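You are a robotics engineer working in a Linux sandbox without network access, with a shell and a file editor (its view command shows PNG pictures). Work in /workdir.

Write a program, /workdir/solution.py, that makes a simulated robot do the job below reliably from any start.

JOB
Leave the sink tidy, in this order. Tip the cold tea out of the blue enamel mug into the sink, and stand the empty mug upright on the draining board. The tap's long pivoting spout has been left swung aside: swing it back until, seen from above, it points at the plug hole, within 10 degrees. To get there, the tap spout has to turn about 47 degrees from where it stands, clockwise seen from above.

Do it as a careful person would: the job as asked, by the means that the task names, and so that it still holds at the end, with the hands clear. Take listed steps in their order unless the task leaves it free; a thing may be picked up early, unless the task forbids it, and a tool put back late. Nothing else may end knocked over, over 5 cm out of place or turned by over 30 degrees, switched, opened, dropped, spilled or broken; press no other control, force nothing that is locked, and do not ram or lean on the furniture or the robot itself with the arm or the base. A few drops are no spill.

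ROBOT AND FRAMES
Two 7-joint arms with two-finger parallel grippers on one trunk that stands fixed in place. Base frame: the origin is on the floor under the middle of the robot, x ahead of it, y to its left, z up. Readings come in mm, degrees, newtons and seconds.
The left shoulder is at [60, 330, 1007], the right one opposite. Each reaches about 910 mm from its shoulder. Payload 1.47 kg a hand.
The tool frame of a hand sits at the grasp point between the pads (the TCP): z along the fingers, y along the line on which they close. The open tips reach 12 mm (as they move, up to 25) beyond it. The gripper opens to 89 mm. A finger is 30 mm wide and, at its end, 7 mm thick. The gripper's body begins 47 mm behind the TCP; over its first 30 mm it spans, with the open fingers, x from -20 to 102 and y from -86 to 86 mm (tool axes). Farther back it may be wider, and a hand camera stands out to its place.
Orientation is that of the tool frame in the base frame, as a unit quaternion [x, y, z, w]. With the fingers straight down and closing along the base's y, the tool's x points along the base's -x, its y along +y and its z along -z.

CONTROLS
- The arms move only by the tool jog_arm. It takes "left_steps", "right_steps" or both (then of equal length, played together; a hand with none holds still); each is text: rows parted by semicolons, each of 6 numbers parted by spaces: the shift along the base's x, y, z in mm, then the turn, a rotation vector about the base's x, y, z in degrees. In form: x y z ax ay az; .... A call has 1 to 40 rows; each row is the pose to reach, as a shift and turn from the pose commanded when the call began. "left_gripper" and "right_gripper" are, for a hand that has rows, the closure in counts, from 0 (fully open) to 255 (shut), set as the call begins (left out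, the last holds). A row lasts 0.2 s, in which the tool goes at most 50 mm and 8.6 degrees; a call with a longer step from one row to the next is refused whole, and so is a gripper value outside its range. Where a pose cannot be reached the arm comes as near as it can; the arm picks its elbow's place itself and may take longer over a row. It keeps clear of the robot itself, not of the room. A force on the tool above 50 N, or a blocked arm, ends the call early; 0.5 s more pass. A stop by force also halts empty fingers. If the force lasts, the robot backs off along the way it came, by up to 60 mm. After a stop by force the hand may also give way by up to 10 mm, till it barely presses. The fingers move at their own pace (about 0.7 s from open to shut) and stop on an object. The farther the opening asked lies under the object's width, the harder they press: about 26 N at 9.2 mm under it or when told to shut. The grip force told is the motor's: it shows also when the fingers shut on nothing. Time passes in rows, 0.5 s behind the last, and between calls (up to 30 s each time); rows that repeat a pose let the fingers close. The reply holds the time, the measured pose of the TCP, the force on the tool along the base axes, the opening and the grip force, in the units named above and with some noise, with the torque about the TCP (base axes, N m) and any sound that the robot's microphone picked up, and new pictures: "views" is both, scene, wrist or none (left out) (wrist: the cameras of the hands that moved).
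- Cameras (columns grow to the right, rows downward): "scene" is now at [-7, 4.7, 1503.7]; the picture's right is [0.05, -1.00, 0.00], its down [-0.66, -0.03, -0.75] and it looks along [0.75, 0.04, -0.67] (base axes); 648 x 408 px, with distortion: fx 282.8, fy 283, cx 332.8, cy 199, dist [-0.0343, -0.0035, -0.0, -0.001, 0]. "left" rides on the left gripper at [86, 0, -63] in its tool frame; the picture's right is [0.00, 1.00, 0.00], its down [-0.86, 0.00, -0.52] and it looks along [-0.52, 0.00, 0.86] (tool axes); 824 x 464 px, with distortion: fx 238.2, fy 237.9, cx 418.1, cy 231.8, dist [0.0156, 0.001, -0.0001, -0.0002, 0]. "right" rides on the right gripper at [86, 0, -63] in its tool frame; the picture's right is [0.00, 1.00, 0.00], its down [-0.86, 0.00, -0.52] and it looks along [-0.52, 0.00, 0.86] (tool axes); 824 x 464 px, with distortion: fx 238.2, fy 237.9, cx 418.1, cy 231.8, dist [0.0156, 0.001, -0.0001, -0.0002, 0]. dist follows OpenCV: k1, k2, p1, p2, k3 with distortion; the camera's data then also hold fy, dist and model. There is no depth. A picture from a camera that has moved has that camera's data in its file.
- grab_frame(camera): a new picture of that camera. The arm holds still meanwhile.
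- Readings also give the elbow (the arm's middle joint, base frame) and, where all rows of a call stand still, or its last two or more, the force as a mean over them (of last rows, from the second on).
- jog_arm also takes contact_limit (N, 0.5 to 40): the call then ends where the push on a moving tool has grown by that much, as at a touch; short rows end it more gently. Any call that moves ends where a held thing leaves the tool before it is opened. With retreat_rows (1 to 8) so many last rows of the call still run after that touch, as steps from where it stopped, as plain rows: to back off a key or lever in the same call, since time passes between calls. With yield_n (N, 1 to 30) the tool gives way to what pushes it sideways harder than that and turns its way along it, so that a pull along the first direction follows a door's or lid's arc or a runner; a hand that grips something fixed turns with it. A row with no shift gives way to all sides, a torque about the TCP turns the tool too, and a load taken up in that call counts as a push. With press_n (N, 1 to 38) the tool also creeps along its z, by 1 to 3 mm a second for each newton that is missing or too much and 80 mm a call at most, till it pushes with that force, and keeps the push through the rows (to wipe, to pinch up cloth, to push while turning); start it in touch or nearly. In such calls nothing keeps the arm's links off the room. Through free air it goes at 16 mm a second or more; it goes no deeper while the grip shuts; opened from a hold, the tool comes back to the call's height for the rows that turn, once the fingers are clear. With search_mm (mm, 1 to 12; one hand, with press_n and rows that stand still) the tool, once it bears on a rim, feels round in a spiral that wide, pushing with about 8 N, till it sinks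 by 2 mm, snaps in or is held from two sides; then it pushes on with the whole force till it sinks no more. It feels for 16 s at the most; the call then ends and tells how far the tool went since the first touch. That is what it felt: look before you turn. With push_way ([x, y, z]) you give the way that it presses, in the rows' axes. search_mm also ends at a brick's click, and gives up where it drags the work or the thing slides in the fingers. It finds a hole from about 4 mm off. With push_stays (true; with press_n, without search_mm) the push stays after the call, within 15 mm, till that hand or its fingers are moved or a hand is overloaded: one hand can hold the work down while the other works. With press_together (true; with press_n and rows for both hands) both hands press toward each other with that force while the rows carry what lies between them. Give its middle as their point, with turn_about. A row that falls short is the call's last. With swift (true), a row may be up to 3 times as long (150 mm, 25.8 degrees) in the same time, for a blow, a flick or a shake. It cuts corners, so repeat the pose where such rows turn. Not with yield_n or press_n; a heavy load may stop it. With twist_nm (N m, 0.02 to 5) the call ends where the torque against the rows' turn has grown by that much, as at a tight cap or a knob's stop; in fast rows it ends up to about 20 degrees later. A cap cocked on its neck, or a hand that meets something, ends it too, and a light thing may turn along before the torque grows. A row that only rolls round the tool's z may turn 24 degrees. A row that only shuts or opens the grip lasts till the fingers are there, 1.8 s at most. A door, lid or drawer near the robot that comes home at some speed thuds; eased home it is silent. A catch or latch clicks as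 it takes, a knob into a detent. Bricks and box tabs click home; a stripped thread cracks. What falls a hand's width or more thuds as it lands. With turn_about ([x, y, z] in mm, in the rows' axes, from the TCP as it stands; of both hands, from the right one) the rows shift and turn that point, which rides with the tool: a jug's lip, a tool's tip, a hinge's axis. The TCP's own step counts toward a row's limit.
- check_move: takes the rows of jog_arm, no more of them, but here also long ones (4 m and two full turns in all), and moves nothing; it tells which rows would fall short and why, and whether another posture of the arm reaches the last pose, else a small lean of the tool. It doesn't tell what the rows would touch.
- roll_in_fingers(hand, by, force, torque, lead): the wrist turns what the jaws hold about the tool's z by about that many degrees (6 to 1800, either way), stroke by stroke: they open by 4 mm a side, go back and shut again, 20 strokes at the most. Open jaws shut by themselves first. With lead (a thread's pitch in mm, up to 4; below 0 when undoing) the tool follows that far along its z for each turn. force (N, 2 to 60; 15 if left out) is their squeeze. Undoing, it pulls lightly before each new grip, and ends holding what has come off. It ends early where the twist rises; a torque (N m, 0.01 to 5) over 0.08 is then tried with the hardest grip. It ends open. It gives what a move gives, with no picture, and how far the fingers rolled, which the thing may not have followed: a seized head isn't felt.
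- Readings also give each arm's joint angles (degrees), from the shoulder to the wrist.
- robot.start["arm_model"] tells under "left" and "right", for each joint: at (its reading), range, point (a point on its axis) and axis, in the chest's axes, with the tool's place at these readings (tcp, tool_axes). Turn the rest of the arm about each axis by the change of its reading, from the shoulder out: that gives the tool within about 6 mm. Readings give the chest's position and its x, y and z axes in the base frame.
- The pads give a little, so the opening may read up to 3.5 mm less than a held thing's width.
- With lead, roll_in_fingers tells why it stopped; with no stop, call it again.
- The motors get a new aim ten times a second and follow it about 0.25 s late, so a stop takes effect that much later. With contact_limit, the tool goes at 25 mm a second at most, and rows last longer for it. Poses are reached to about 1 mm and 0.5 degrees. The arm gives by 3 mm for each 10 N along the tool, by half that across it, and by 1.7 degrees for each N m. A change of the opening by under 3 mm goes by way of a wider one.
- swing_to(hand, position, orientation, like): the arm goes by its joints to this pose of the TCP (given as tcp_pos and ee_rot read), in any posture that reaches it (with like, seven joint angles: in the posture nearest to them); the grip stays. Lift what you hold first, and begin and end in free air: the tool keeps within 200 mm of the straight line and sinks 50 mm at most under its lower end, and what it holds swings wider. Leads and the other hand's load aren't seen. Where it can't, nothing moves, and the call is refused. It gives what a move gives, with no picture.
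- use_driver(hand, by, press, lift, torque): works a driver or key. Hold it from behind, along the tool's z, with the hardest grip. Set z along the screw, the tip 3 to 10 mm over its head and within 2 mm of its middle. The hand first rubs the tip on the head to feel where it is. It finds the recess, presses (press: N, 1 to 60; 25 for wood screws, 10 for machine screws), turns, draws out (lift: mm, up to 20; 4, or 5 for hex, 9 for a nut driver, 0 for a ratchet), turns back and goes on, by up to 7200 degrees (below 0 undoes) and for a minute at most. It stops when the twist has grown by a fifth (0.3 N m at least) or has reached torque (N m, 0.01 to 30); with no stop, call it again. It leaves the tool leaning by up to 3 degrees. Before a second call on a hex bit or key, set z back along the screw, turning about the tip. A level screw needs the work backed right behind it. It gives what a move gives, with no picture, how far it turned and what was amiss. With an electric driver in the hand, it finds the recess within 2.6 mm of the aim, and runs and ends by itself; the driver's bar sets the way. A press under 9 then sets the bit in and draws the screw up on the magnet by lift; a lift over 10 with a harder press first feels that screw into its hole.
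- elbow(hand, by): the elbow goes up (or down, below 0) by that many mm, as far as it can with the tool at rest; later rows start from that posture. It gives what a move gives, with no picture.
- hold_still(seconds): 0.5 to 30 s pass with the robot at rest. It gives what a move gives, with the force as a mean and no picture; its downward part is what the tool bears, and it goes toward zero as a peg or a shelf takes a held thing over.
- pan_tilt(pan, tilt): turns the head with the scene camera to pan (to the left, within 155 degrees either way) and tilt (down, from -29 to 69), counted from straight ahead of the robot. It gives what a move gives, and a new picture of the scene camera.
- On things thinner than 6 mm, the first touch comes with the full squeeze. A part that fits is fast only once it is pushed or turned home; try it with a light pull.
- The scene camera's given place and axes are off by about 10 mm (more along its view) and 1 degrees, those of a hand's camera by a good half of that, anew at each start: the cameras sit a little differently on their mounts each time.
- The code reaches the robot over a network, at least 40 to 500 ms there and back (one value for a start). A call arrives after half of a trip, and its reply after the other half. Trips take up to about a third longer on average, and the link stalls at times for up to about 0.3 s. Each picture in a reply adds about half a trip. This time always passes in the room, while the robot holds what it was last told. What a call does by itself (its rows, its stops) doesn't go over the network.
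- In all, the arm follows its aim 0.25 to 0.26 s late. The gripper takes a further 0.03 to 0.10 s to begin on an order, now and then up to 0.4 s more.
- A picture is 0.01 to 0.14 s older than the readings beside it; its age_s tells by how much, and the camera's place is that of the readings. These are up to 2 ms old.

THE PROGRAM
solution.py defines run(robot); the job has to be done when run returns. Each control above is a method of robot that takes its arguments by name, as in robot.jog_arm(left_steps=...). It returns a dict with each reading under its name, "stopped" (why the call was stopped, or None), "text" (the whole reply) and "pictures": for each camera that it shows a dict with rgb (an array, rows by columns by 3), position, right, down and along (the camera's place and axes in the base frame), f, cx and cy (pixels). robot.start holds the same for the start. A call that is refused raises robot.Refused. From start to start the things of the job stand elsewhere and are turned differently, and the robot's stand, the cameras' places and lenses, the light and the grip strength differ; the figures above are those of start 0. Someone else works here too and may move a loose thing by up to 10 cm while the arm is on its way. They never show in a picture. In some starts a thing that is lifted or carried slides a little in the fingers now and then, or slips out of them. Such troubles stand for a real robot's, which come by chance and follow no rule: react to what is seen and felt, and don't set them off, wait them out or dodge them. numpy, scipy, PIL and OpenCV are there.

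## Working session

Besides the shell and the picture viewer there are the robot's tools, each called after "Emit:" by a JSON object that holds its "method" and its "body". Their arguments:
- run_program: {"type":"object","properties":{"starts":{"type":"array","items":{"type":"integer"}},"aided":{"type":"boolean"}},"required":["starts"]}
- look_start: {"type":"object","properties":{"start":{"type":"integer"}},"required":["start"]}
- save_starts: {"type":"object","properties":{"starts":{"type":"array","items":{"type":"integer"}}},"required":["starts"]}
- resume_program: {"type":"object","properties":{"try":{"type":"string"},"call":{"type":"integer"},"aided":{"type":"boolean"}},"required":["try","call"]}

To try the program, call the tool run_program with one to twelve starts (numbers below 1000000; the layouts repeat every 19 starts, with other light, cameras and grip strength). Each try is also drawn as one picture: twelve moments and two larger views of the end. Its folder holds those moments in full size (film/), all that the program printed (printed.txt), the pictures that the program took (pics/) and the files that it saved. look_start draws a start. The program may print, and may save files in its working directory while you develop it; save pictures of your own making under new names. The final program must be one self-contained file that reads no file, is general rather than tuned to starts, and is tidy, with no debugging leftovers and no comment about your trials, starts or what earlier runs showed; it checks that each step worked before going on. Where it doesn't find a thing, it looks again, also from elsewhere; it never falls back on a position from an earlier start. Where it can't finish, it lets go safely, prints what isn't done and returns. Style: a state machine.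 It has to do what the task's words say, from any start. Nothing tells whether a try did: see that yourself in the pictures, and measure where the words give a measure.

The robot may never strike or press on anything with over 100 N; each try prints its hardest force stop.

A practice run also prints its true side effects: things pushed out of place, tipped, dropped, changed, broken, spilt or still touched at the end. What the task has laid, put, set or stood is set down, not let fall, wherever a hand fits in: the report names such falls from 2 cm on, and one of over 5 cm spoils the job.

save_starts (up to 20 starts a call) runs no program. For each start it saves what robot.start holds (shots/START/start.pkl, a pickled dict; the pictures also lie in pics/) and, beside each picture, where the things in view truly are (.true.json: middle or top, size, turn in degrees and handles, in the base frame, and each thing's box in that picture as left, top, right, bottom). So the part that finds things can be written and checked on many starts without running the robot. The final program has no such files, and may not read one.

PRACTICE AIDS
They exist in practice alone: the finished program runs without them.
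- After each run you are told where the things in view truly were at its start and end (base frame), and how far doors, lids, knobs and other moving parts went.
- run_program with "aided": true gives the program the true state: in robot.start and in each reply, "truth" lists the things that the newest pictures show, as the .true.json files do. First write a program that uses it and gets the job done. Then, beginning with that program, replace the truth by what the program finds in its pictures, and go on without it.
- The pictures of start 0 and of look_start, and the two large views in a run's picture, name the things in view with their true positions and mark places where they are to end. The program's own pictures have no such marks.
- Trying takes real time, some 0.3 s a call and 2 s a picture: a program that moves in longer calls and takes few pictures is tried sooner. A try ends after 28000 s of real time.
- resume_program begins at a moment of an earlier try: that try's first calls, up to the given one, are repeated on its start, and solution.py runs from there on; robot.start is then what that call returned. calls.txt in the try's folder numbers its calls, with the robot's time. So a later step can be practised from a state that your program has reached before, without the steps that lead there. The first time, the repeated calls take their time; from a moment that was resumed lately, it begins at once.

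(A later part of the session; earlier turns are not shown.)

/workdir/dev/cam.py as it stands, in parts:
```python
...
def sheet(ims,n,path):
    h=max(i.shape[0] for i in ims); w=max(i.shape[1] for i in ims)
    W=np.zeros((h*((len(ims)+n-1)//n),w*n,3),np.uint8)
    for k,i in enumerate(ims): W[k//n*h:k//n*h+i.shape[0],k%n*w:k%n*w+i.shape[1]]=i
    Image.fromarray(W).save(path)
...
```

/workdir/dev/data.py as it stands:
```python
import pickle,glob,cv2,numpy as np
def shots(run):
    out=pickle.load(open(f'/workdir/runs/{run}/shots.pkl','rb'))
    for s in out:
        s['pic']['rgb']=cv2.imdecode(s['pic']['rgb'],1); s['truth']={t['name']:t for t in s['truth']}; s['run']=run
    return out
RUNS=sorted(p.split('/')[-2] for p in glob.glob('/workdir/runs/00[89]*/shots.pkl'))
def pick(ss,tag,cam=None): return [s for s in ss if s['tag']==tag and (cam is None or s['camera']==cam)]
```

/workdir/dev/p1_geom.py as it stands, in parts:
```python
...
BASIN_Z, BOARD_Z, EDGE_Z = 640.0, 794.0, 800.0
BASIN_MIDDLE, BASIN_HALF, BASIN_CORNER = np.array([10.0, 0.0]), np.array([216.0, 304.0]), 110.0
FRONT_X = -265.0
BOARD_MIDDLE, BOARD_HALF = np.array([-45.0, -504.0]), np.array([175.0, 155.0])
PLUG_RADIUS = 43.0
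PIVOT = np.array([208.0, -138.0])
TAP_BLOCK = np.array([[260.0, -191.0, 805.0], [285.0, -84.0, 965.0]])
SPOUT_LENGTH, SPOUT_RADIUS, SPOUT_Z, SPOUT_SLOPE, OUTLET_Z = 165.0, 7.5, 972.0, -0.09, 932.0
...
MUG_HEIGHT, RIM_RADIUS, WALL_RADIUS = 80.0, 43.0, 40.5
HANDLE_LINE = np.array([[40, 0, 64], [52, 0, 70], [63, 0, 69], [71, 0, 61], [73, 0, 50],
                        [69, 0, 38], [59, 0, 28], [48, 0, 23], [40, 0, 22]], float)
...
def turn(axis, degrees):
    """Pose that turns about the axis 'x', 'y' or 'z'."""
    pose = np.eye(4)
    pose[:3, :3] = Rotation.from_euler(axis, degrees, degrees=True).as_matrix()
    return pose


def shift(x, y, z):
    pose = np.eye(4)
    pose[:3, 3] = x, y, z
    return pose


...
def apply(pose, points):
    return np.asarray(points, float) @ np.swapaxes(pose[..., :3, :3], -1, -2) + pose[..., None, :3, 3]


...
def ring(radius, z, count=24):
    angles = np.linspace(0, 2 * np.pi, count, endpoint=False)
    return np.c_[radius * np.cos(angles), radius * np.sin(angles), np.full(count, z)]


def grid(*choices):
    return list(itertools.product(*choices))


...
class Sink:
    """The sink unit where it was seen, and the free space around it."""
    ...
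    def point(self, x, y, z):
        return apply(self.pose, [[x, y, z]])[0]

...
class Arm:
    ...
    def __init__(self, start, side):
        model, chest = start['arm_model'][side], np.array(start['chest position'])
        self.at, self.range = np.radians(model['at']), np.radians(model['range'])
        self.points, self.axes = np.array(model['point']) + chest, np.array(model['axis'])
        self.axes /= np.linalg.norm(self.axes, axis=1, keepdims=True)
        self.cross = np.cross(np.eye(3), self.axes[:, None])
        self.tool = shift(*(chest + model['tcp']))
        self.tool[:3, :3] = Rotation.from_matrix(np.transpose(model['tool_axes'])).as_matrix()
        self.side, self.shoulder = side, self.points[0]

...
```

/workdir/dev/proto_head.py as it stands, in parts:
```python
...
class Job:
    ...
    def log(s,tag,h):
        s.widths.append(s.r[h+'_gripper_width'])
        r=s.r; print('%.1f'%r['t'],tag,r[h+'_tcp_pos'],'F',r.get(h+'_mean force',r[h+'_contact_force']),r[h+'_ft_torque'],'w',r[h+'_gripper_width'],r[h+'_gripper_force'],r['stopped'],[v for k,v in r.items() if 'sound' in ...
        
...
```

View /tmp/s.png

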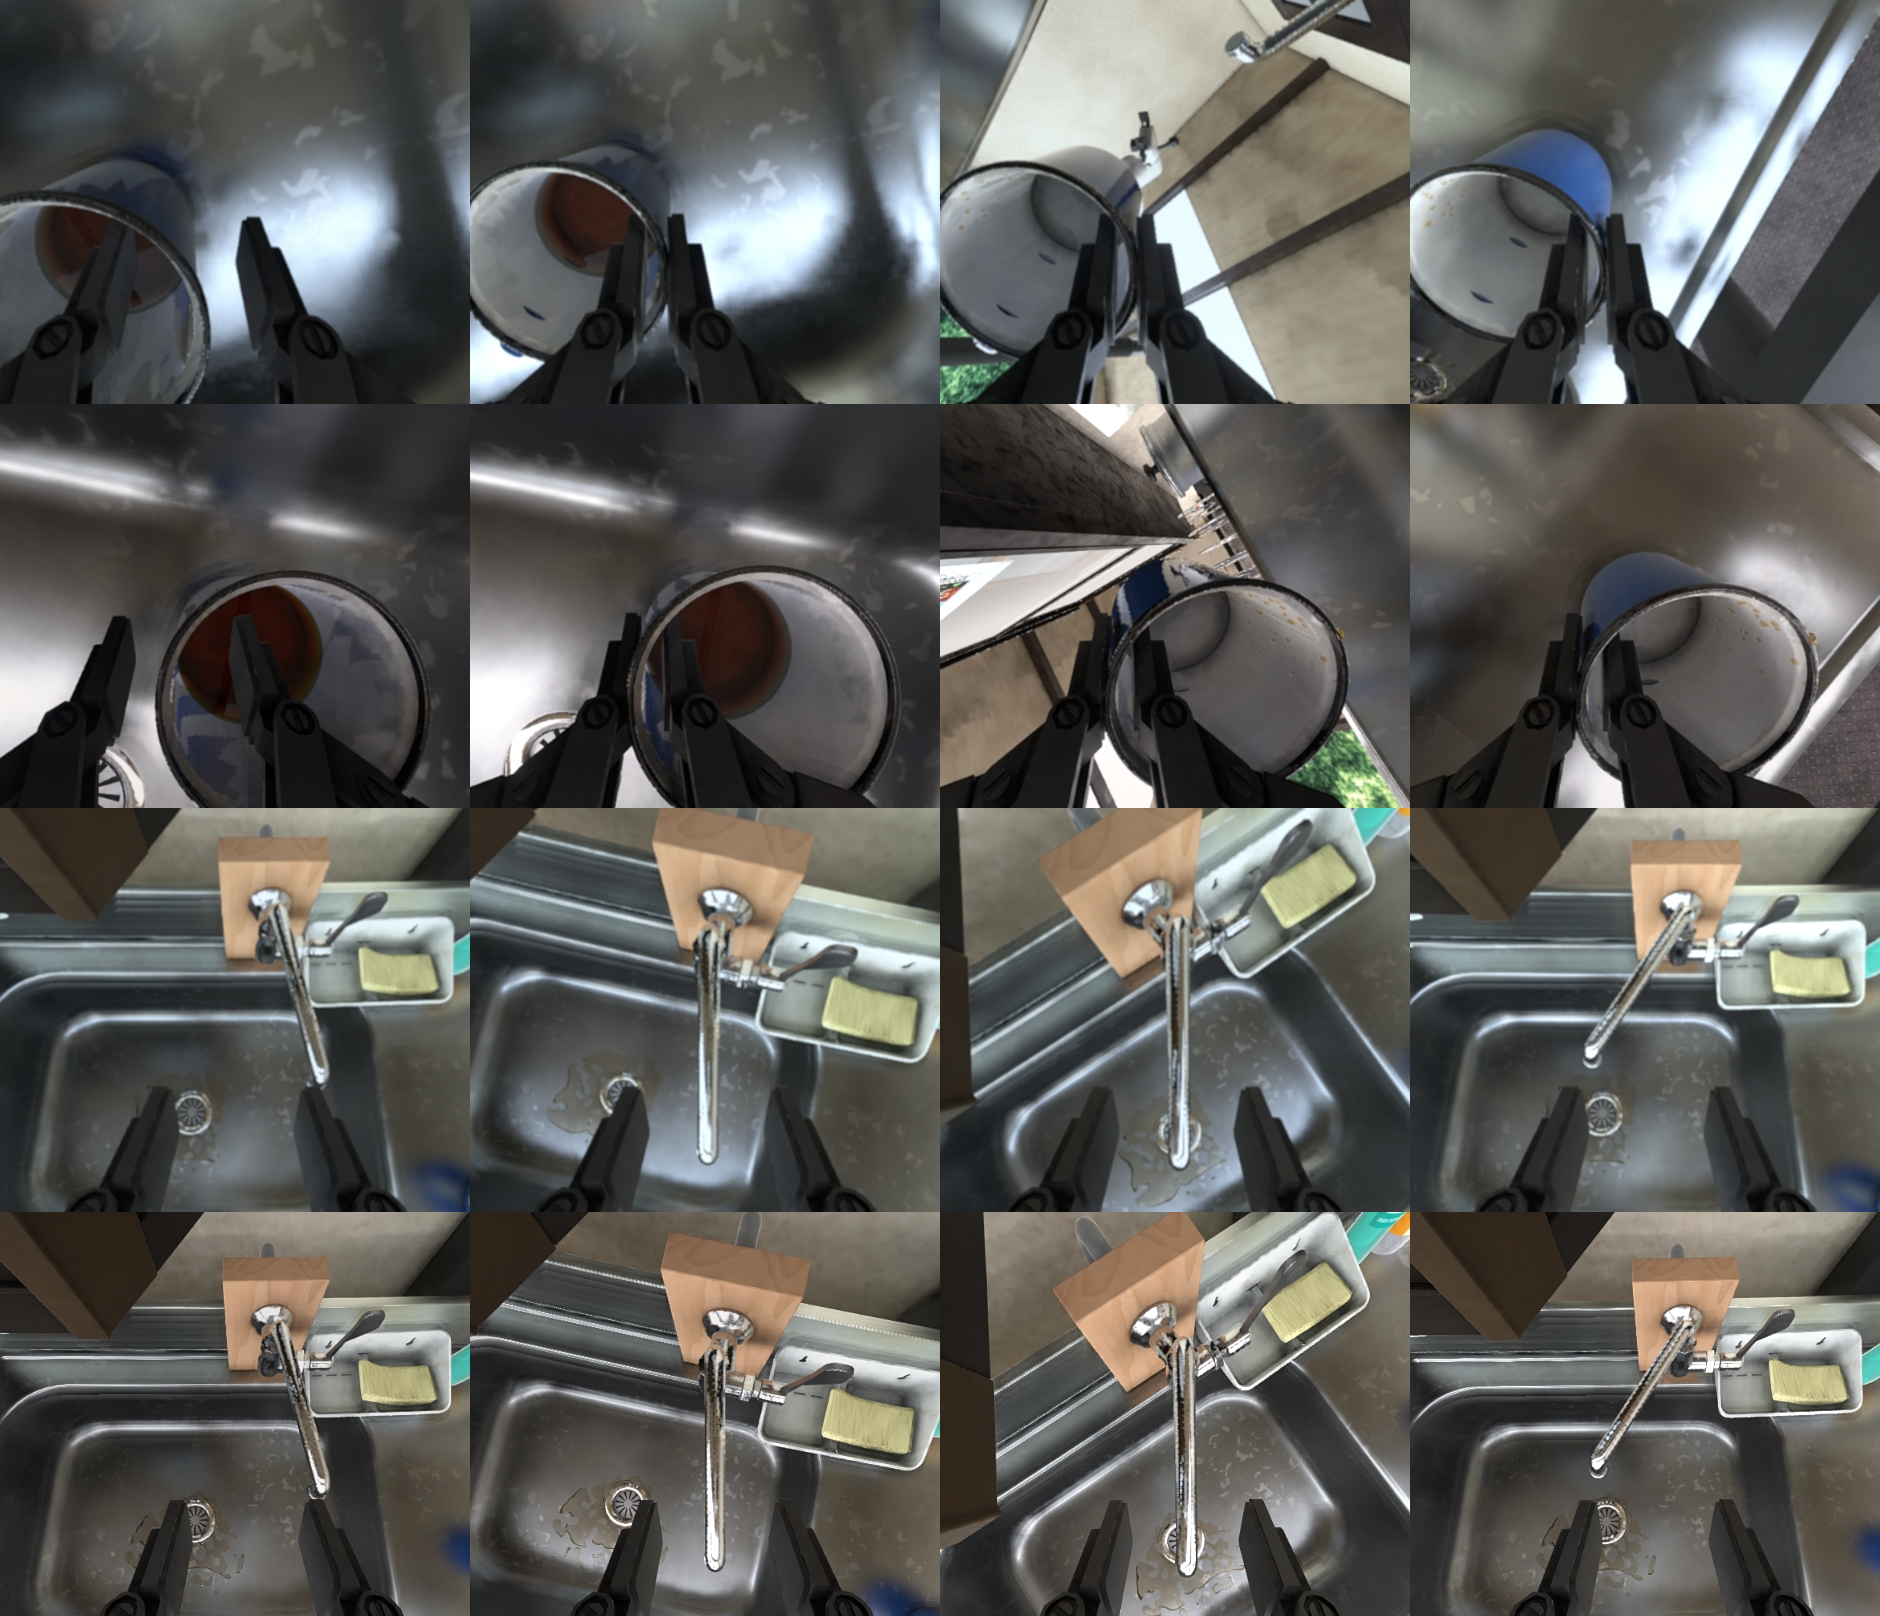

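```bash
cd /workdir/dev; cat > t_col.py <<'E'
from data import *; from cam import sheet
def maps(rgb):
    lg=np.log(cv2.GaussianBlur(rgb.astype(np.float32),(0,0),0.8)+10)
    ch=lg-lg.mean(2,keepdims=True); flat=ch[::4,::4].reshape(-1,3); lum=lg.mean(2)[::4,::4].ravel()
    sel=(np.abs(flat).max(1)<0.2)&(lum>3.9); cast=np.median(flat[sel],0); ch=ch-cast
    return ch,cast
ims=[]
for r,tag,c in [('008_start10','survey','left'),('008_start2','survey','left'),('009_start16','hover',None),('009_start14','hover',None),('009_start13','survey','scene'),('009_start16','survey','scene')]:
    s=pick(shots(r),tag,c)[0]; rgb=s['pic']['rgb']; ch,cast=maps(rgb); print(r,cast.round(2))
    col=lambda a,lo,hi:cv2.applyColorMap((np.clip((a-lo)/(hi-lo),0,1)*255).astype(np.uint8),cv2.COLORMAP_TURBO)[...,::-1]
    x0=130 if c=='scene' else 200
    ims+=[i[20:320,x0:x0+460] for i in (rgb,col(ch[...,2]-ch[...,0],0,1),col(ch[...,0]-ch[...,2],0,1),col(ch[...,0]-ch[...,1],0,.6))]
sheet(ims,4,'/tmp/s.png')
E
python3 t_col.py
```

```text
008_start10 [ 0.05 -0.   -0.04]
008_start2 [ 0.02 -0.   -0.01]
009_start16 [-0.05  0.01  0.03]
009_start14 [ 0. -0.  0.]
009_start13 [ 0.01  0.01 -0.02]
009_start16 [ 0.06 -0.01 -0.05]
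```

View /tmp/s.png

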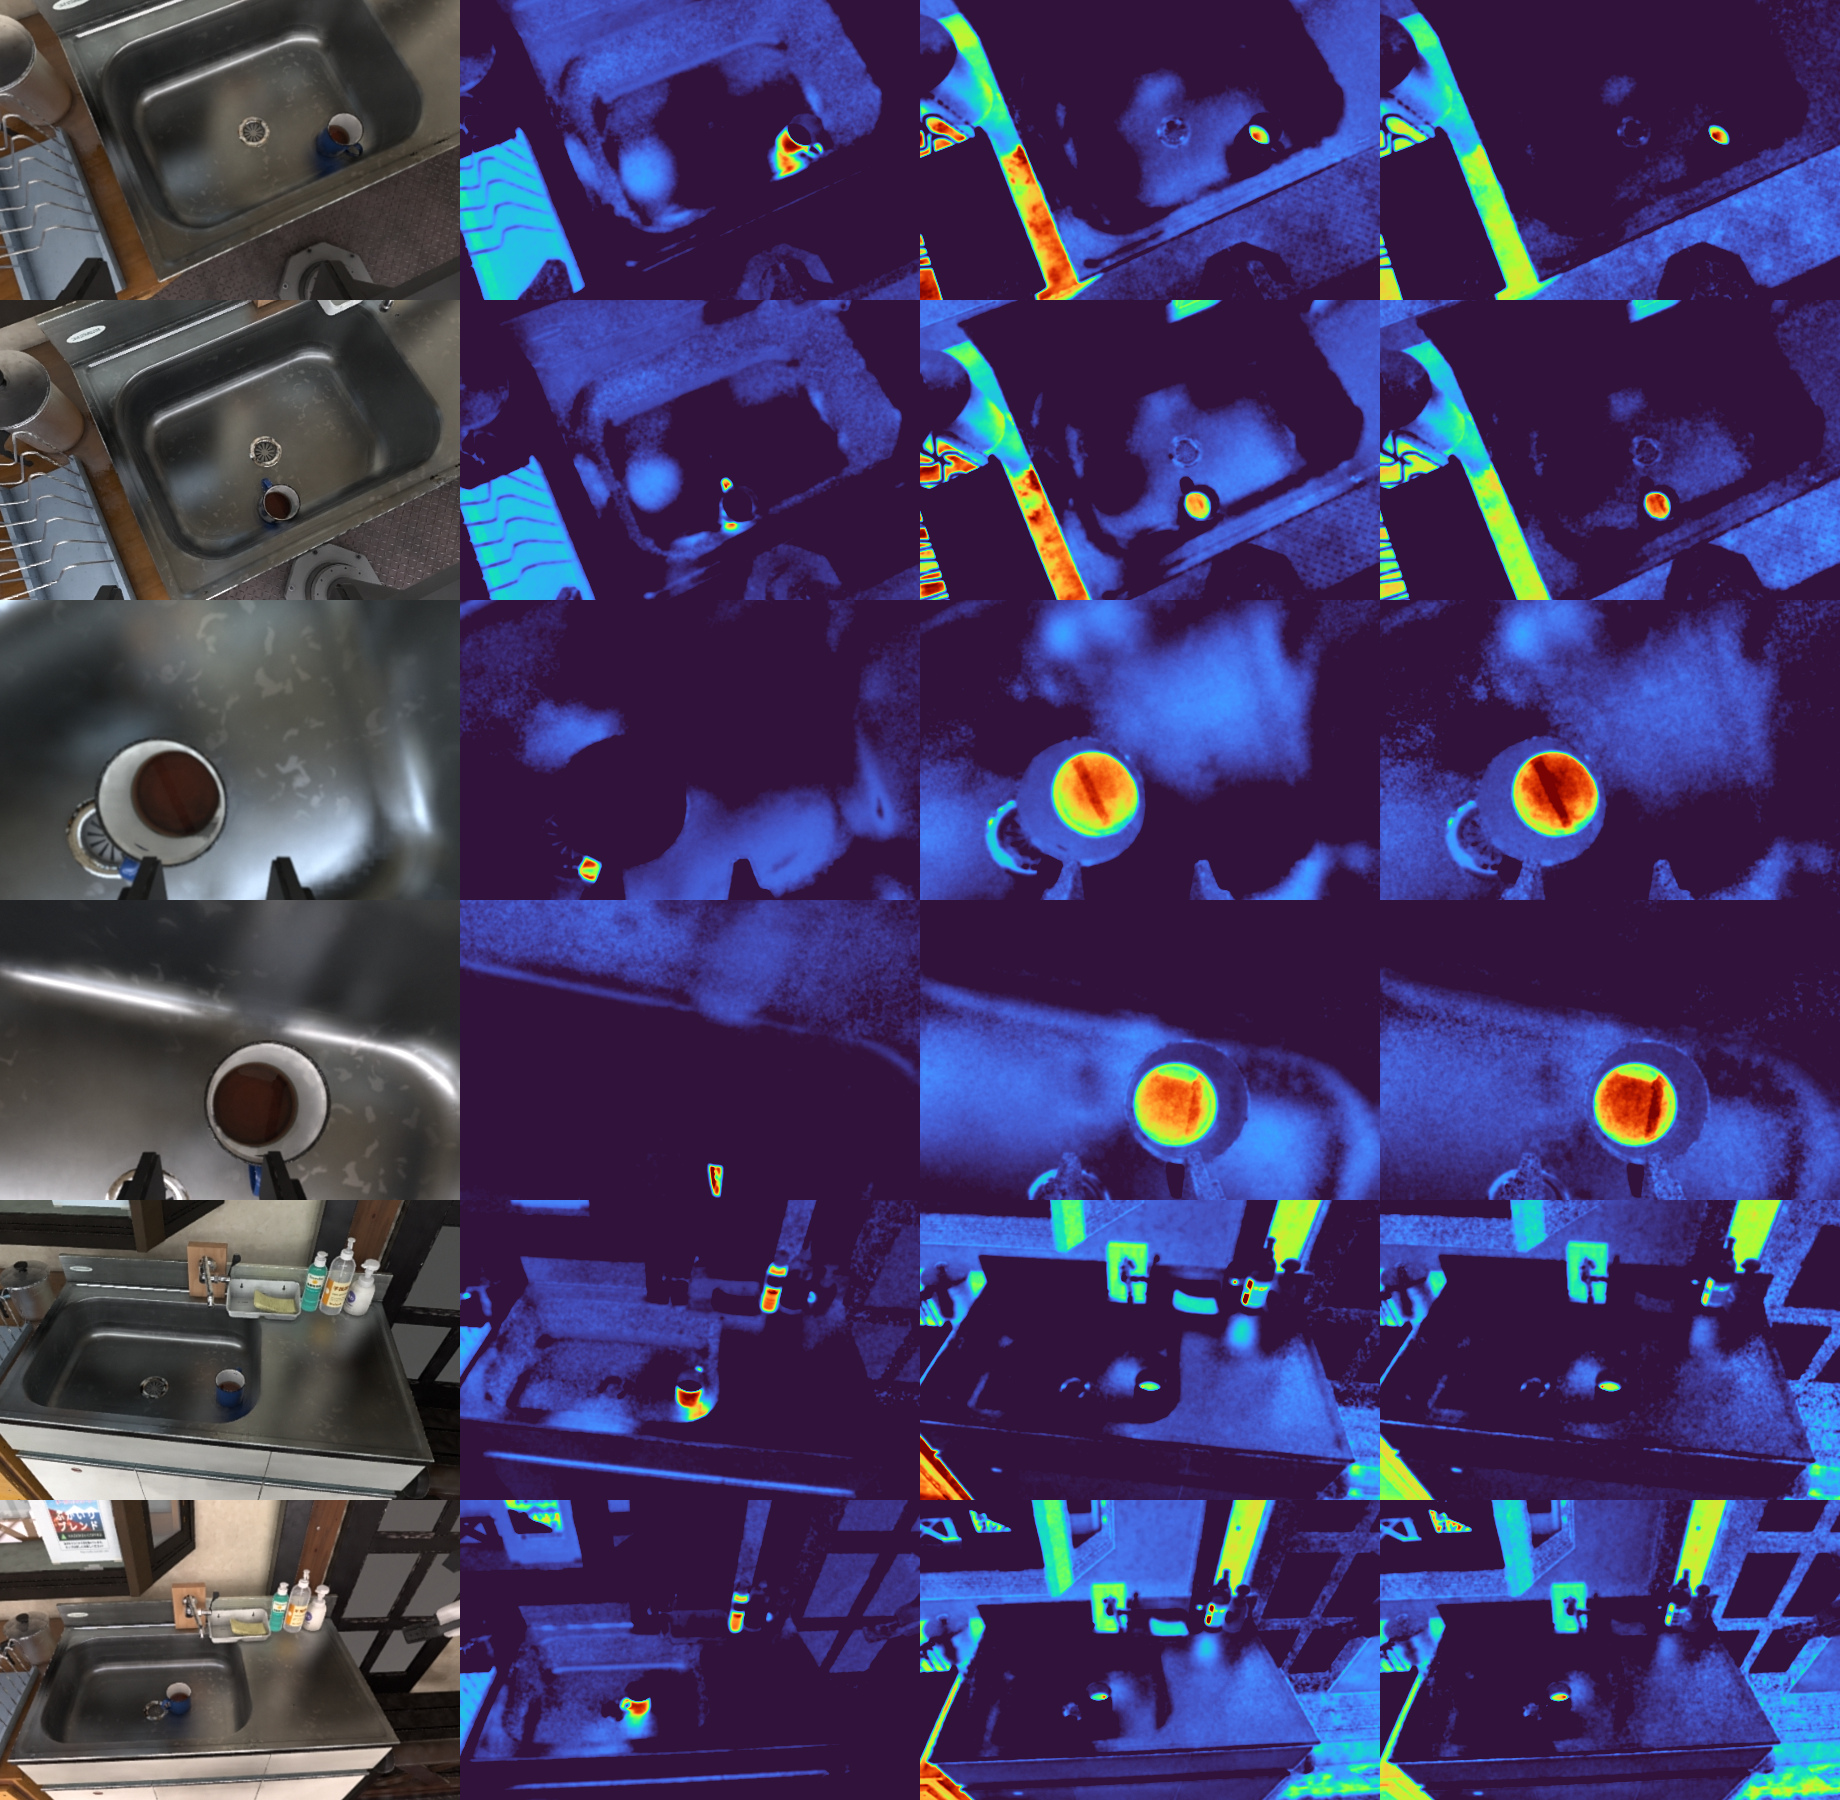

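```bash
cd /workdir/dev; cat > p2_see.py <<'E'
# ------------------------------------------------------------------------ seeing
SINK_SEEN, SPOUT_SEEN, MUG_SEEN, RIM_SEEN = 0.55, 0.3, 0.5, 0.45      # least scores that count as a find
UPRIGHT, LYING, UPSIDE_DOWN = 0.0, 88.0, 180.0


def ramp(values, low, high):
    return np.clip((values - low) / (high - low), 0, 1)


def unit(vectors):
    return vectors / (np.linalg.norm(vectors, axis=-1, keepdims=True) + 1e-9)


def stacked(positions, axes, angles):
    """Stack of poses from positions and turns about the named axes, each about the turned ones."""
    poses = np.tile(np.eye(4), (len(positions), 1, 1))
    poses[:, :3, :3] = Rotation.from_euler(axes, angles, degrees=True).as_matrix()
    poses[:, :3, 3] = positions
    return poses


def climb(score, guesses, spread, rounds=9, brood=250):
    """Random search that breeds from the best guesses in ever smaller steps: (guess, score)."""
    random = np.random.default_rng(0)
    guesses = np.array(guesses, float)
    values = np.concatenate([score(part) for part in np.array_split(guesses, len(guesses) // 2000 + 1)])
    for step in 0.75 ** np.arange(rounds):
        best = np.argsort(-values)[:12]
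        young = guesses[random.choice(best, brood)] + step * random.normal(0, spread, (brood, len(spread)))
        guesses, values = np.r_[guesses[best], young], np.r_[values[best], score(young)]
    return guesses[values.argmax()], values.max()


class View:
    """A picture turned into maps of evidence that can be read at points in the room."""

    def __init__(self, picture):
        self.picture = picture
        self.position = np.array(picture['position'])
        self.axes = np.array([picture['right'], picture['down'], picture['along']])
        logs = np.log(cv2.GaussianBlur(np.float32(picture['rgb']), (0, 0), 0.7) + 10)
        self.light = logs.mean(2)
        tint = logs - self.light[..., None]
        tint -= np.median(tint[np.abs(tint).max(2) <= np.quantile(np.abs(tint).max(2), 0.7)], 0)
        red, green, blue = cv2.split(tint)
        self.blue = ramp(blue - red, 0.3, 0.8) * ramp(blue - green, 0.05, 0.2)
        self.tea = ramp(red - green, 0.15, 0.35) * ramp(red - blue, 0.25, 0.5)
        self.wood = ramp(red - green, 0.08, 0.22) * ramp(red - blue, 0.2, 0.45)
        self.detail = ramp(np.abs(self.light - cv2.GaussianBlur(self.light, (0, 0), 2)), 0.02, 0.12)

    def project(self, points):
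        x, y, z = np.moveaxis((points - self.position) @ self.axes.T, -1, 0)
        x, y = x / np.maximum(z, 1), y / np.maximum(z, 1)
        square = np.minimum(x * x + y * y, 5)
        k1, k2 = self.picture['dist'][:2]
        gain = 1 + square * (k1 + square * k2)
        return np.stack([self.picture['f'] * gain * x + self.picture['cx'],
                         self.picture['fy'] * gain * y + self.picture['cy']], -1)

    @staticmethod
    def sample(layer, pixels, border=cv2.BORDER_CONSTANT):
        flat = np.float32(pixels).reshape(len(pixels), -1, 2)
        return cv2.remap(layer, flat, None, cv2.INTER_LINEAR, borderMode=border).reshape(pixels.shape[:-1])

    def read(self, layer, points):
        """The map's values at a stack of point lists."""
        return self.sample(layer, self.project(points))


def sink_parts(view, poses):
    """How well the tap's wooden block, the plug hole and the unit's front edge fit each pose."""
    (face, right, bottom), (back, left, top) = TAP_BLOCK
    inside, outside = [], []
    for gap in (3, 8, 16):
        for points, out in ((inside, -gap), (outside, gap)):
            points += grid([face], (right - out, left + out), np.linspace(bottom + 60, top - 5, 6))
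            points += grid([back + out], np.linspace(right + 8, left - 8, 8), [top])
    block = view.read(view.wood, apply(poses, inside)).mean(1) - view.read(view.wood, apply(poses, outside)).mean(1)
    rings = [view.read(view.detail, apply(poses, np.concatenate([ring(PLUG_RADIUS * size, BASIN_Z) for size in sizes]))).mean(1)
             for sizes in ((0.7, 0.85, 1.0), (1.3, 1.45))]
    below, above = (view.read(view.light, apply(poses, grid([FRONT_X], np.linspace(-650, 300, 30), heights)))
                    for heights in ((735, 750), (790, 805)))
    return block, rings[0] - rings[1], np.clip(below - above, 0, 0.8).mean(1)


def find_sink(view, known=None):
    """The sink's pose, looked for anywhere ahead or near a known pose; None if it isn't seen."""
    def poses(guesses):
        return stacked(np.c_[guesses[:, :2], np.zeros(len(guesses))], 'z', guesses[:, 2:])

    def score(guesses):
        block, plug, edge = sink_parts(view, poses(guesses))
        if known is None:
            return block + 0.5 * plug + edge
        return block + 0.5 * plug - 0.02 * (guesses[:, 2] - known.yaw) ** 2

    if known is None:
        guesses = grid(np.arange(400, 860, 15), np.arange(-150, 500, 15), (-10, -5, 0, 5, 10))
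    else:
        guesses = np.r_[known.pose[:2, 3], known.yaw] + grid(np.arange(-45, 46, 5), np.arange(-45, 46, 5), [0])
    guess, _ = climb(score, guesses, (8, 8, 1.5))
    pose = poses(guess[None])
    return Sink(pose[0]) if sink_parts(view, pose)[0][0] > SINK_SEEN else None


def find_spout(view, sink):
    """Bearing of the spout from its pivot, by the streaks along its chrome tube; None if it isn't seen."""
    directions = sink.yaw + np.arange(105, 255, 0.5)
    radii, offsets = np.arange(50.0, 150.0, 4), np.arange(-20.0, 21.0, 2)
    tube = np.array([(r, side, SPOUT_Z + SPOUT_SLOPE * r) for r, side in grid(radii, offsets)])
    poses = stacked(np.tile(sink.point(*PIVOT, 0), (len(directions), 1)), 'z', directions[:, None])
    light = view.read(view.light, apply(poses, tube)).reshape(len(directions), len(radii), len(offsets))
    across, along = np.abs(np.diff(light, axis=2))[:, 1:], np.abs(np.diff(light, axis=1))[:, :, 1:]
    streaks = ramp(across - along, 0, 0.2).mean(1)
    on_tube = np.abs(offsets[1:] - 1) < SPOUT_RADIUS + 2
    scores = streaks[:, on_tube].mean(1) - streaks[:, ~on_tube].mean(1)
    near = (np.abs(directions - directions[scores.argmax()]) < 8) * np.maximum(scores - scores.max() / 2, 0)
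    return float(near @ directions / near.sum()) if scores.max() > SPOUT_SEEN else None


MUG_WALL = np.concatenate([ring(WALL_RADIUS, z, 14) for z in (9, 28, 47, 66)])
MUG_DISC = np.r_[ring(31, 0, 10), ring(14, 0, 4)]
HANDLE_TANGENTS = unit(HANDLE_LINE[2:] - HANDLE_LINE[:-2])


def rim_fit(view, poses):
    """How much of the rim shows as a step from the white inside to the dark bead, from 0 to 1."""
    rim = view.project(apply(poses, ring(WALL_RADIUS, MUG_HEIGHT, 36)))
    outward = unit((np.roll(rim, 1, 1) - np.roll(rim, -1, 1))[..., ::-1] * (1, -1))
    outward *= np.sign(np.sum(outward * (rim - rim.mean(1, keepdims=True)), -1, keepdims=True))
    scale = view.picture['f'] / np.linalg.norm(poses[:, :3, 3] + MUG_HEIGHT * poses[:, :3, 2] - view.position, axis=1)
    steps = np.maximum(1.3 * scale, 1.1)[:, None, None, None] * np.arange(-4, 5)[:, None]
    profile = view.sample(view.light, rim[:, :, None] + steps * outward[:, :, None], cv2.BORDER_REPLICATE)
    drops = ramp(profile[..., :-2] - profile[..., 2:], 0.05, 0.5)
    return (drops * (0.3, 0.5, 0.75, 1.0, 0.75, 0.5, 0.3)).max(2).mean(1)


def mouth_share(view, layer, poses):
    return view.read(layer, apply(poses, MUG_DISC + (0, 0, MUG_HEIGHT))).mean(1)


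def handle_fit(view, poses):
    """How well a thin blue band shows where each pose puts the handle."""
    points = apply(poses, HANDLE_LINE[1:-1])
    aside = 14 * unit(np.cross(points - view.position, HANDLE_TANGENTS @ np.swapaxes(poses[:, :3, :3], 1, 2)))
    middle, one, other = (view.read(view.blue, points + offset) for offset in (0, aside, -aside))
    return (middle - (one + other) / 2 + 0.1 * middle).mean(1)


def mug_fit(view, poses):
    """How well the mug at each pose explains the picture: blue outside, rim, and tea or white within."""
    eye = ((view.position - poses[:, :3, 3])[:, None] @ poses[:, :3, :3])
    wall_facing = np.maximum(np.sum(unit(eye - MUG_WALL) * unit(MUG_WALL * (1, 1, 0)), -1), 0)
    foot_facing, mouth_facing = (np.maximum(sign * unit(eye[:, 0] - (0, 0, z))[:, 2], 0) for sign, z in ((-1, 0), (1, MUG_HEIGHT)))
    wall = np.pi * (wall_facing * (view.read(view.blue, apply(poses, MUG_WALL)) - 0.25)).mean(1)
    foot = 0.8 * foot_facing * (view.read(view.blue, apply(poses, MUG_DISC)).mean(1) - 0.25)
    mouth = mouth_facing * (0.4 * mouth_share(view, view.tea, poses) - mouth_share(view, view.blue, poses))
    return wall + foot + mouth + ramp(mouth_facing, 0.05, 0.45) * rim_fit(view, poses)


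def find_mug(view, sink, on_board, attitudes):
    """The mug at rest in the basin or on the draining board: (pose, score), or (None, score)."""
    found = []
    for attitude in attitudes:
        height = (BOARD_Z if on_board else BASIN_Z) + (RIM_RADIUS if attitude == LYING else MUG_HEIGHT / 2)

        def poses(guesses):
            count = len(guesses)
            angles = np.c_[guesses[:, 2], np.full(count, attitude), np.zeros(count)]
            return sink.pose @ stacked(np.c_[guesses[:, :2], np.full(count, height)], 'ZYZ', angles) @ shift(0, 0, -MUG_HEIGHT / 2)

        middle, half = (BOARD_MIDDLE, BOARD_HALF + 25) if on_board else (BASIN_MIDDLE, BASIN_HALF - 30)
        pitch, headings = (14, range(0, 360, 30)) if attitude == LYING else (5, [0])
        guesses = grid(*(np.arange(-reach, reach, pitch) + centre for centre, reach in zip(middle, half)), headings)
        guess, value = climb(lambda part: mug_fit(view, poses(part)), guesses, (0.6 * pitch, 0.6 * pitch, 12))
        rolled = poses(guess[None]) @ stacked(np.zeros((72, 3)), 'z', np.arange(0, 360, 5.0)[:, None])
        handle = handle_fit(view, rolled) - (apply(rolled, HANDLE_LINE)[..., 2].min(1) < height - 45)
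        found.append((value + 0.3 * handle.max(), rolled[handle.argmax()]))
    value, pose = max(found, key=lambda item: item[0])
    return (pose if value > MUG_SEEN else None), value


def find_held_mug(view, tool, load):
    """The mug's pose in the tool frame, looked for around the last one; None if its rim isn't seen."""
    def loads(guesses):
        return stacked(guesses[:, :3], 'XYZ', guesses[:, 3:]) @ load

    def score(guesses):
        return mug_fit(view, tool @ loads(guesses)) - 0.006 * np.sum((guesses / spread) ** 2, 1)

    spread = np.array([6, 3, 14, 2.5, 12, 3])
    guess, _ = climb(score, np.random.default_rng(0).normal(0, spread, (4000, 6)), spread / 2.5, rounds=10, brood=400)
    seen = loads(guess[None])
    return seen[0] if rim_fit(view, tool @ seen)[0] > RIM_SEEN else None


E
cat > t_see.py <<'E'
import sys,time
from data import *
exec(open('p1_geom.py').read()); exec(open('p2_see.py').read()); exec(open('p3_plan.py').read())
np.set_printoptions(precision=1,suppress=True,linewidth=200)
def tsink(ss):
    c=[s['truth']['steel sink']['centre'] for s in ss if 'steel sink' in s['truth']][0]; return Sink(shift(c[0]-27,c[1]+174,0))
def tmug(s):
    m=s['truth']['enamel mug']; return shift(*m['centre'][:2],m['centre'][2]-40)@turn('z',m['yaw'])@shift(-16,0,0)
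def draw(v,pose,img=None):
    img=v.picture['rgb'].copy() if img is None else img
    for pts,c,col in ((ring(43,80,48),True,(255,255,0)),(ring(38,0,48),True,(0,255,0)),(HANDLE_LINE,False,(255,0,255))):
        cv2.polylines(img,[np.int32(v.project(apply(pose,pts))*8)],c,col,1,cv2.LINE_AA,3)
    return img
if __name__=='__main__':
  for r in RUNS:
    ss=shots(r); S=tsink(ss); o=r
    t=time.time(); v=View(pick(ss,'survey','scene')[0]['pic']); s=find_sink(v)
    if s is None: print(r,'NONE'); continue
    o+=f' scene {s.pose[:2,3]-S.pose[:2,3]} {s.yaw:.1f} {np.ravel(sink_parts(v,s.pose[None]))*10} t{time.time()-t:.1f}'
    for tag in ('spoutview','spoutview2'):
        sh=pick(ss,tag)[0]; v=View(sh['pic']); s2=find_sink(v,s)
        if s2 is None: o+=' NONE'; continue
        b=find_spout(v,s2); tb=152.9+sh['truth']['tap spout']['now']
        o+=f' | {s2.point(*PIVOT,0)[:2]-S.point(*PIVOT,0)[:2]} {s2.yaw:.1f} {np.ravel(sink_parts(v,s2.pose[None]))[:2]*10} sp {b and round(b-tb,1)}'
    print(o)
E
export OMP_NUM_THREADS=1; python3 t_see.py
```

```text
008_start10 scene [-13.7 -11.9] 0.4 [6.3 5.  6.8] t0.5 | [20.4 -5.8] 0.8 [7.6 3.2] sp -5.2 | [20.  -4.4] 0.4 [7.8 3. ] sp 0.6
008_start11 scene [-18.4 -10.2] 1.6 [7.2 5.8 7.8] t0.5 | [11.1 -2.4] 1.3 [8.2 4.1] sp -4.5 | [11.5 -2.8] 1.5 [8.2 4.4] sp -0.3
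008_start12 NONE
008_start2 NONE
008_start4 scene [-22.    8.6] 0.1 [6.2 3.9 7.5] t0.3 | [ 9.  -5.7] 0.4 [8.3 3.6] sp -4.5 | [ 9.7 -7. ] 0.7 [8.3 3.6] sp 0.7
008_start9 scene [-13.5  13.5] -0.0 [7.3 6.5 8. ] t0.3 NONE NONE
009_start13 scene [-5.6  0.2] 0.3 [7.7 5.7 7.2] t0.4 | [7.7 0.1] 1.7 [8.3 4.1] sp -3.3 | [ 7.5 -0.8] 1.5 [8.2 3.8] sp 1.0
009_start14 NONE
009_start15 NONE
009_start16 scene [-26.4 -15.8] -0.3 [7.4 4.4 7.4] t0.4 | [ 29.8 -11.4] -0.5 [6.8 1.1] sp -6.7 | [ 29.1 -11.2] -0.3 [6.5 0.5] sp 1.3
009_start17 scene [-5.8 -0.1] -0.5 [7.1 6.2 7.2] t0.4 | [25.4 -9.4] 0.3 [7.9 2.1] sp -5.6 | [24.4 -9.9] 0.9 [7.7 2.4] sp 0.3
009_start18 NONE
009_start19 scene [  7.1 -13.7] 0.1 [6.8 5.6 6.7] t0.4 | [16.3 -2.8] 1.1 [8.  4.3] sp -4.3 | [16.  -2.9] 0.7 [8.  4.2] sp 1.4
009_start20 scene [ 2.9 -2.6] -0.3 [7.3 5.8 7.9] t0.4 | [27.4 -6.3] 0.4 [7.8 2.1] sp -5.5 | [27.3 -6.1] 0.4 [7.7 2.5] sp 1.7
009_start22 scene [7.1 7.3] 0.4 [7.9 5.5 6.7] t0.4 | [ 9.8 -4.2] 1.2 [8.4 4.3] sp -3.9 | [ 9.4 -2.7] 1.4 [8.3 4.6] sp 1.2
009_start24 scene [10.7 12. ] 0.5 [6.9 5.9 6.2] t0.4 | [ 33.  -10.2] 0.5 [6.9 0.9] sp -7.0 | [ 31.8 -11.1] 0.9 [6.9 1.1] sp 0.0
```

```bash
cd /workdir/dev; cat > t_ov.py <<'E'
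from t_see import *; from cam import sheet
def box(v,S,img,z=3):
    (a,b,c),(d,e,f)=TAP_BLOCK
    for pts in ([[a,b,c],[a,e,c],[a,e,f],[a,b,f]],[[a,b,f],[a,e,f],[d,e,f],[d,b,f]],ring(43,640),[[-265,-650,800],[-265,300,800]]):
        cv2.polylines(img,[np.int32((v.project(apply(S.pose,pts))*z+(z-1)/2)*8)],True,(0,255,0),1,cv2.LINE_AA,3)
ims=[]
for r in ['008_start12','008_start2','009_start16','009_start24','009_start13']:
    ss=shots(r); S=tsink(ss)
    for tag,c,z in (('survey','scene',3),('spoutview',None,2)):
        v=View(pick(ss,tag,c)[0]['pic']); u=v.project(S.point(260,-138,900)).astype(int)*z
        for im in (v.picture['rgb'],np.uint8(np.dstack([v.wood]*3)*255)):
            im=cv2.resize(im,None,fx=z,fy=z,interpolation=cv2.INTER_CUBIC); box(v,S,im,z); y0=max(u[1]-170,0); ims.append(im[y0:y0+340,u[0]-200:u[0]+200])
        print(r,np.ravel(sink_parts(v,S.pose[None]))*10)
sheet(ims,4,'/tmp/s.png')
E
python3 t_ov.py
```

```text
008_start12 [2.7 2.7 6.4]
008_start12 [6.  3.8 0. ]
008_start2 [2.  3.8 4.7]
008_start2 [5.5 2.5 0. ]
009_start16 [-0.   0.3  1.7]
009_start16 [3.2 4.6 0. ]
009_start24 [1.  4.8 6. ]
009_start24 [2.6 6.2 0. ]
009_start13 [7.1 4.9 5.3]
009_start13 [5.5 4.  0. ]
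```

View /tmp/s.png

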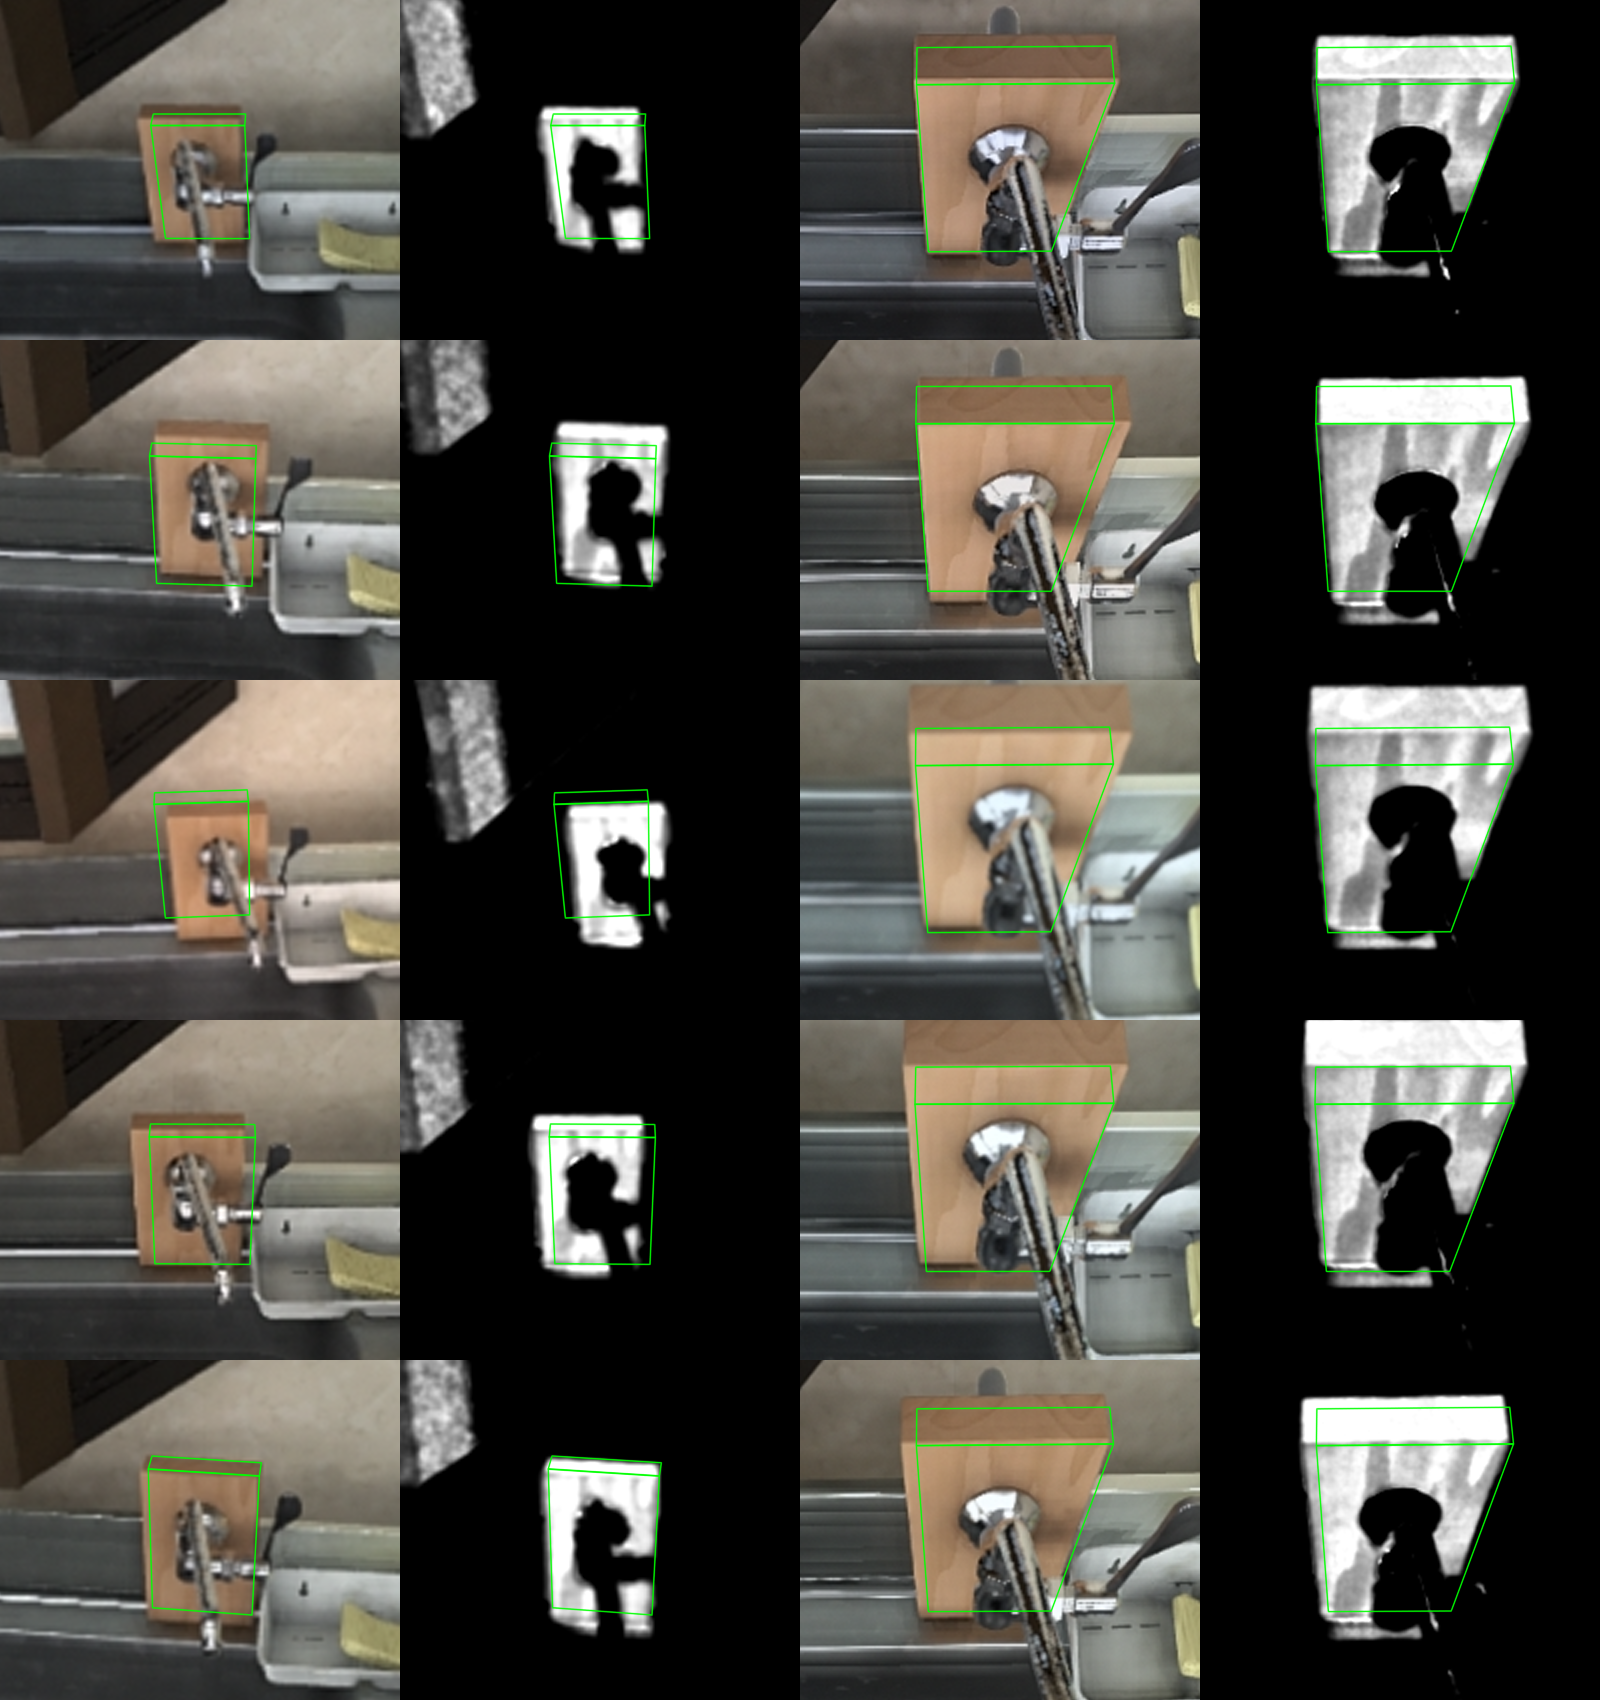

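```bash
cd /workdir/dev; cat > t_f.py <<'E'
from t_see import *; from cam import sheet
ims=[]
for r,c in [('009_start13','left'),('009_start16','left'),('008_start2','right')]:
    s=pick(shots(r),'survey',c)[0]; p=s['pic']; print(np.linalg.inv(s['tool'])@np.r_[p['position'],1],p['f'],p['cx'],p['cy'],s['width'])
    z=3; im=cv2.resize(p['rgb'][260:464,140:700],None,fx=z,fy=z,interpolation=cv2.INTER_CUBIC); im=np.uint8(255*(im/255.)**.55)
    for x in range(140,700,20):
        cv2.line(im,((x-140)*z+1,0),((x-140)*z+1,8),(255,255,0)); cv2.putText(im,str(x),((x-140)*z-10,20),0,.4,(255,255,0))
    for y in range(260,464,20):
        cv2.putText(im,'-'+str(y),(0,(y-260)*z+5),0,.4,(255,255,0))
    ims.append(im)
sheet(ims,1,'/tmp/s.png')
E
python3 t_f.py
```

```text
[ 86.1   0.5 -62.4   1. ] 238.2 418.1 231.8 88.6
[ 85.5   0.3 -62.2   1. ] 238.2 418.1 231.8 88.6
[ 86.5  -0.5 -62.5   1. ] 238.2 418.1 231.8 88.7
```

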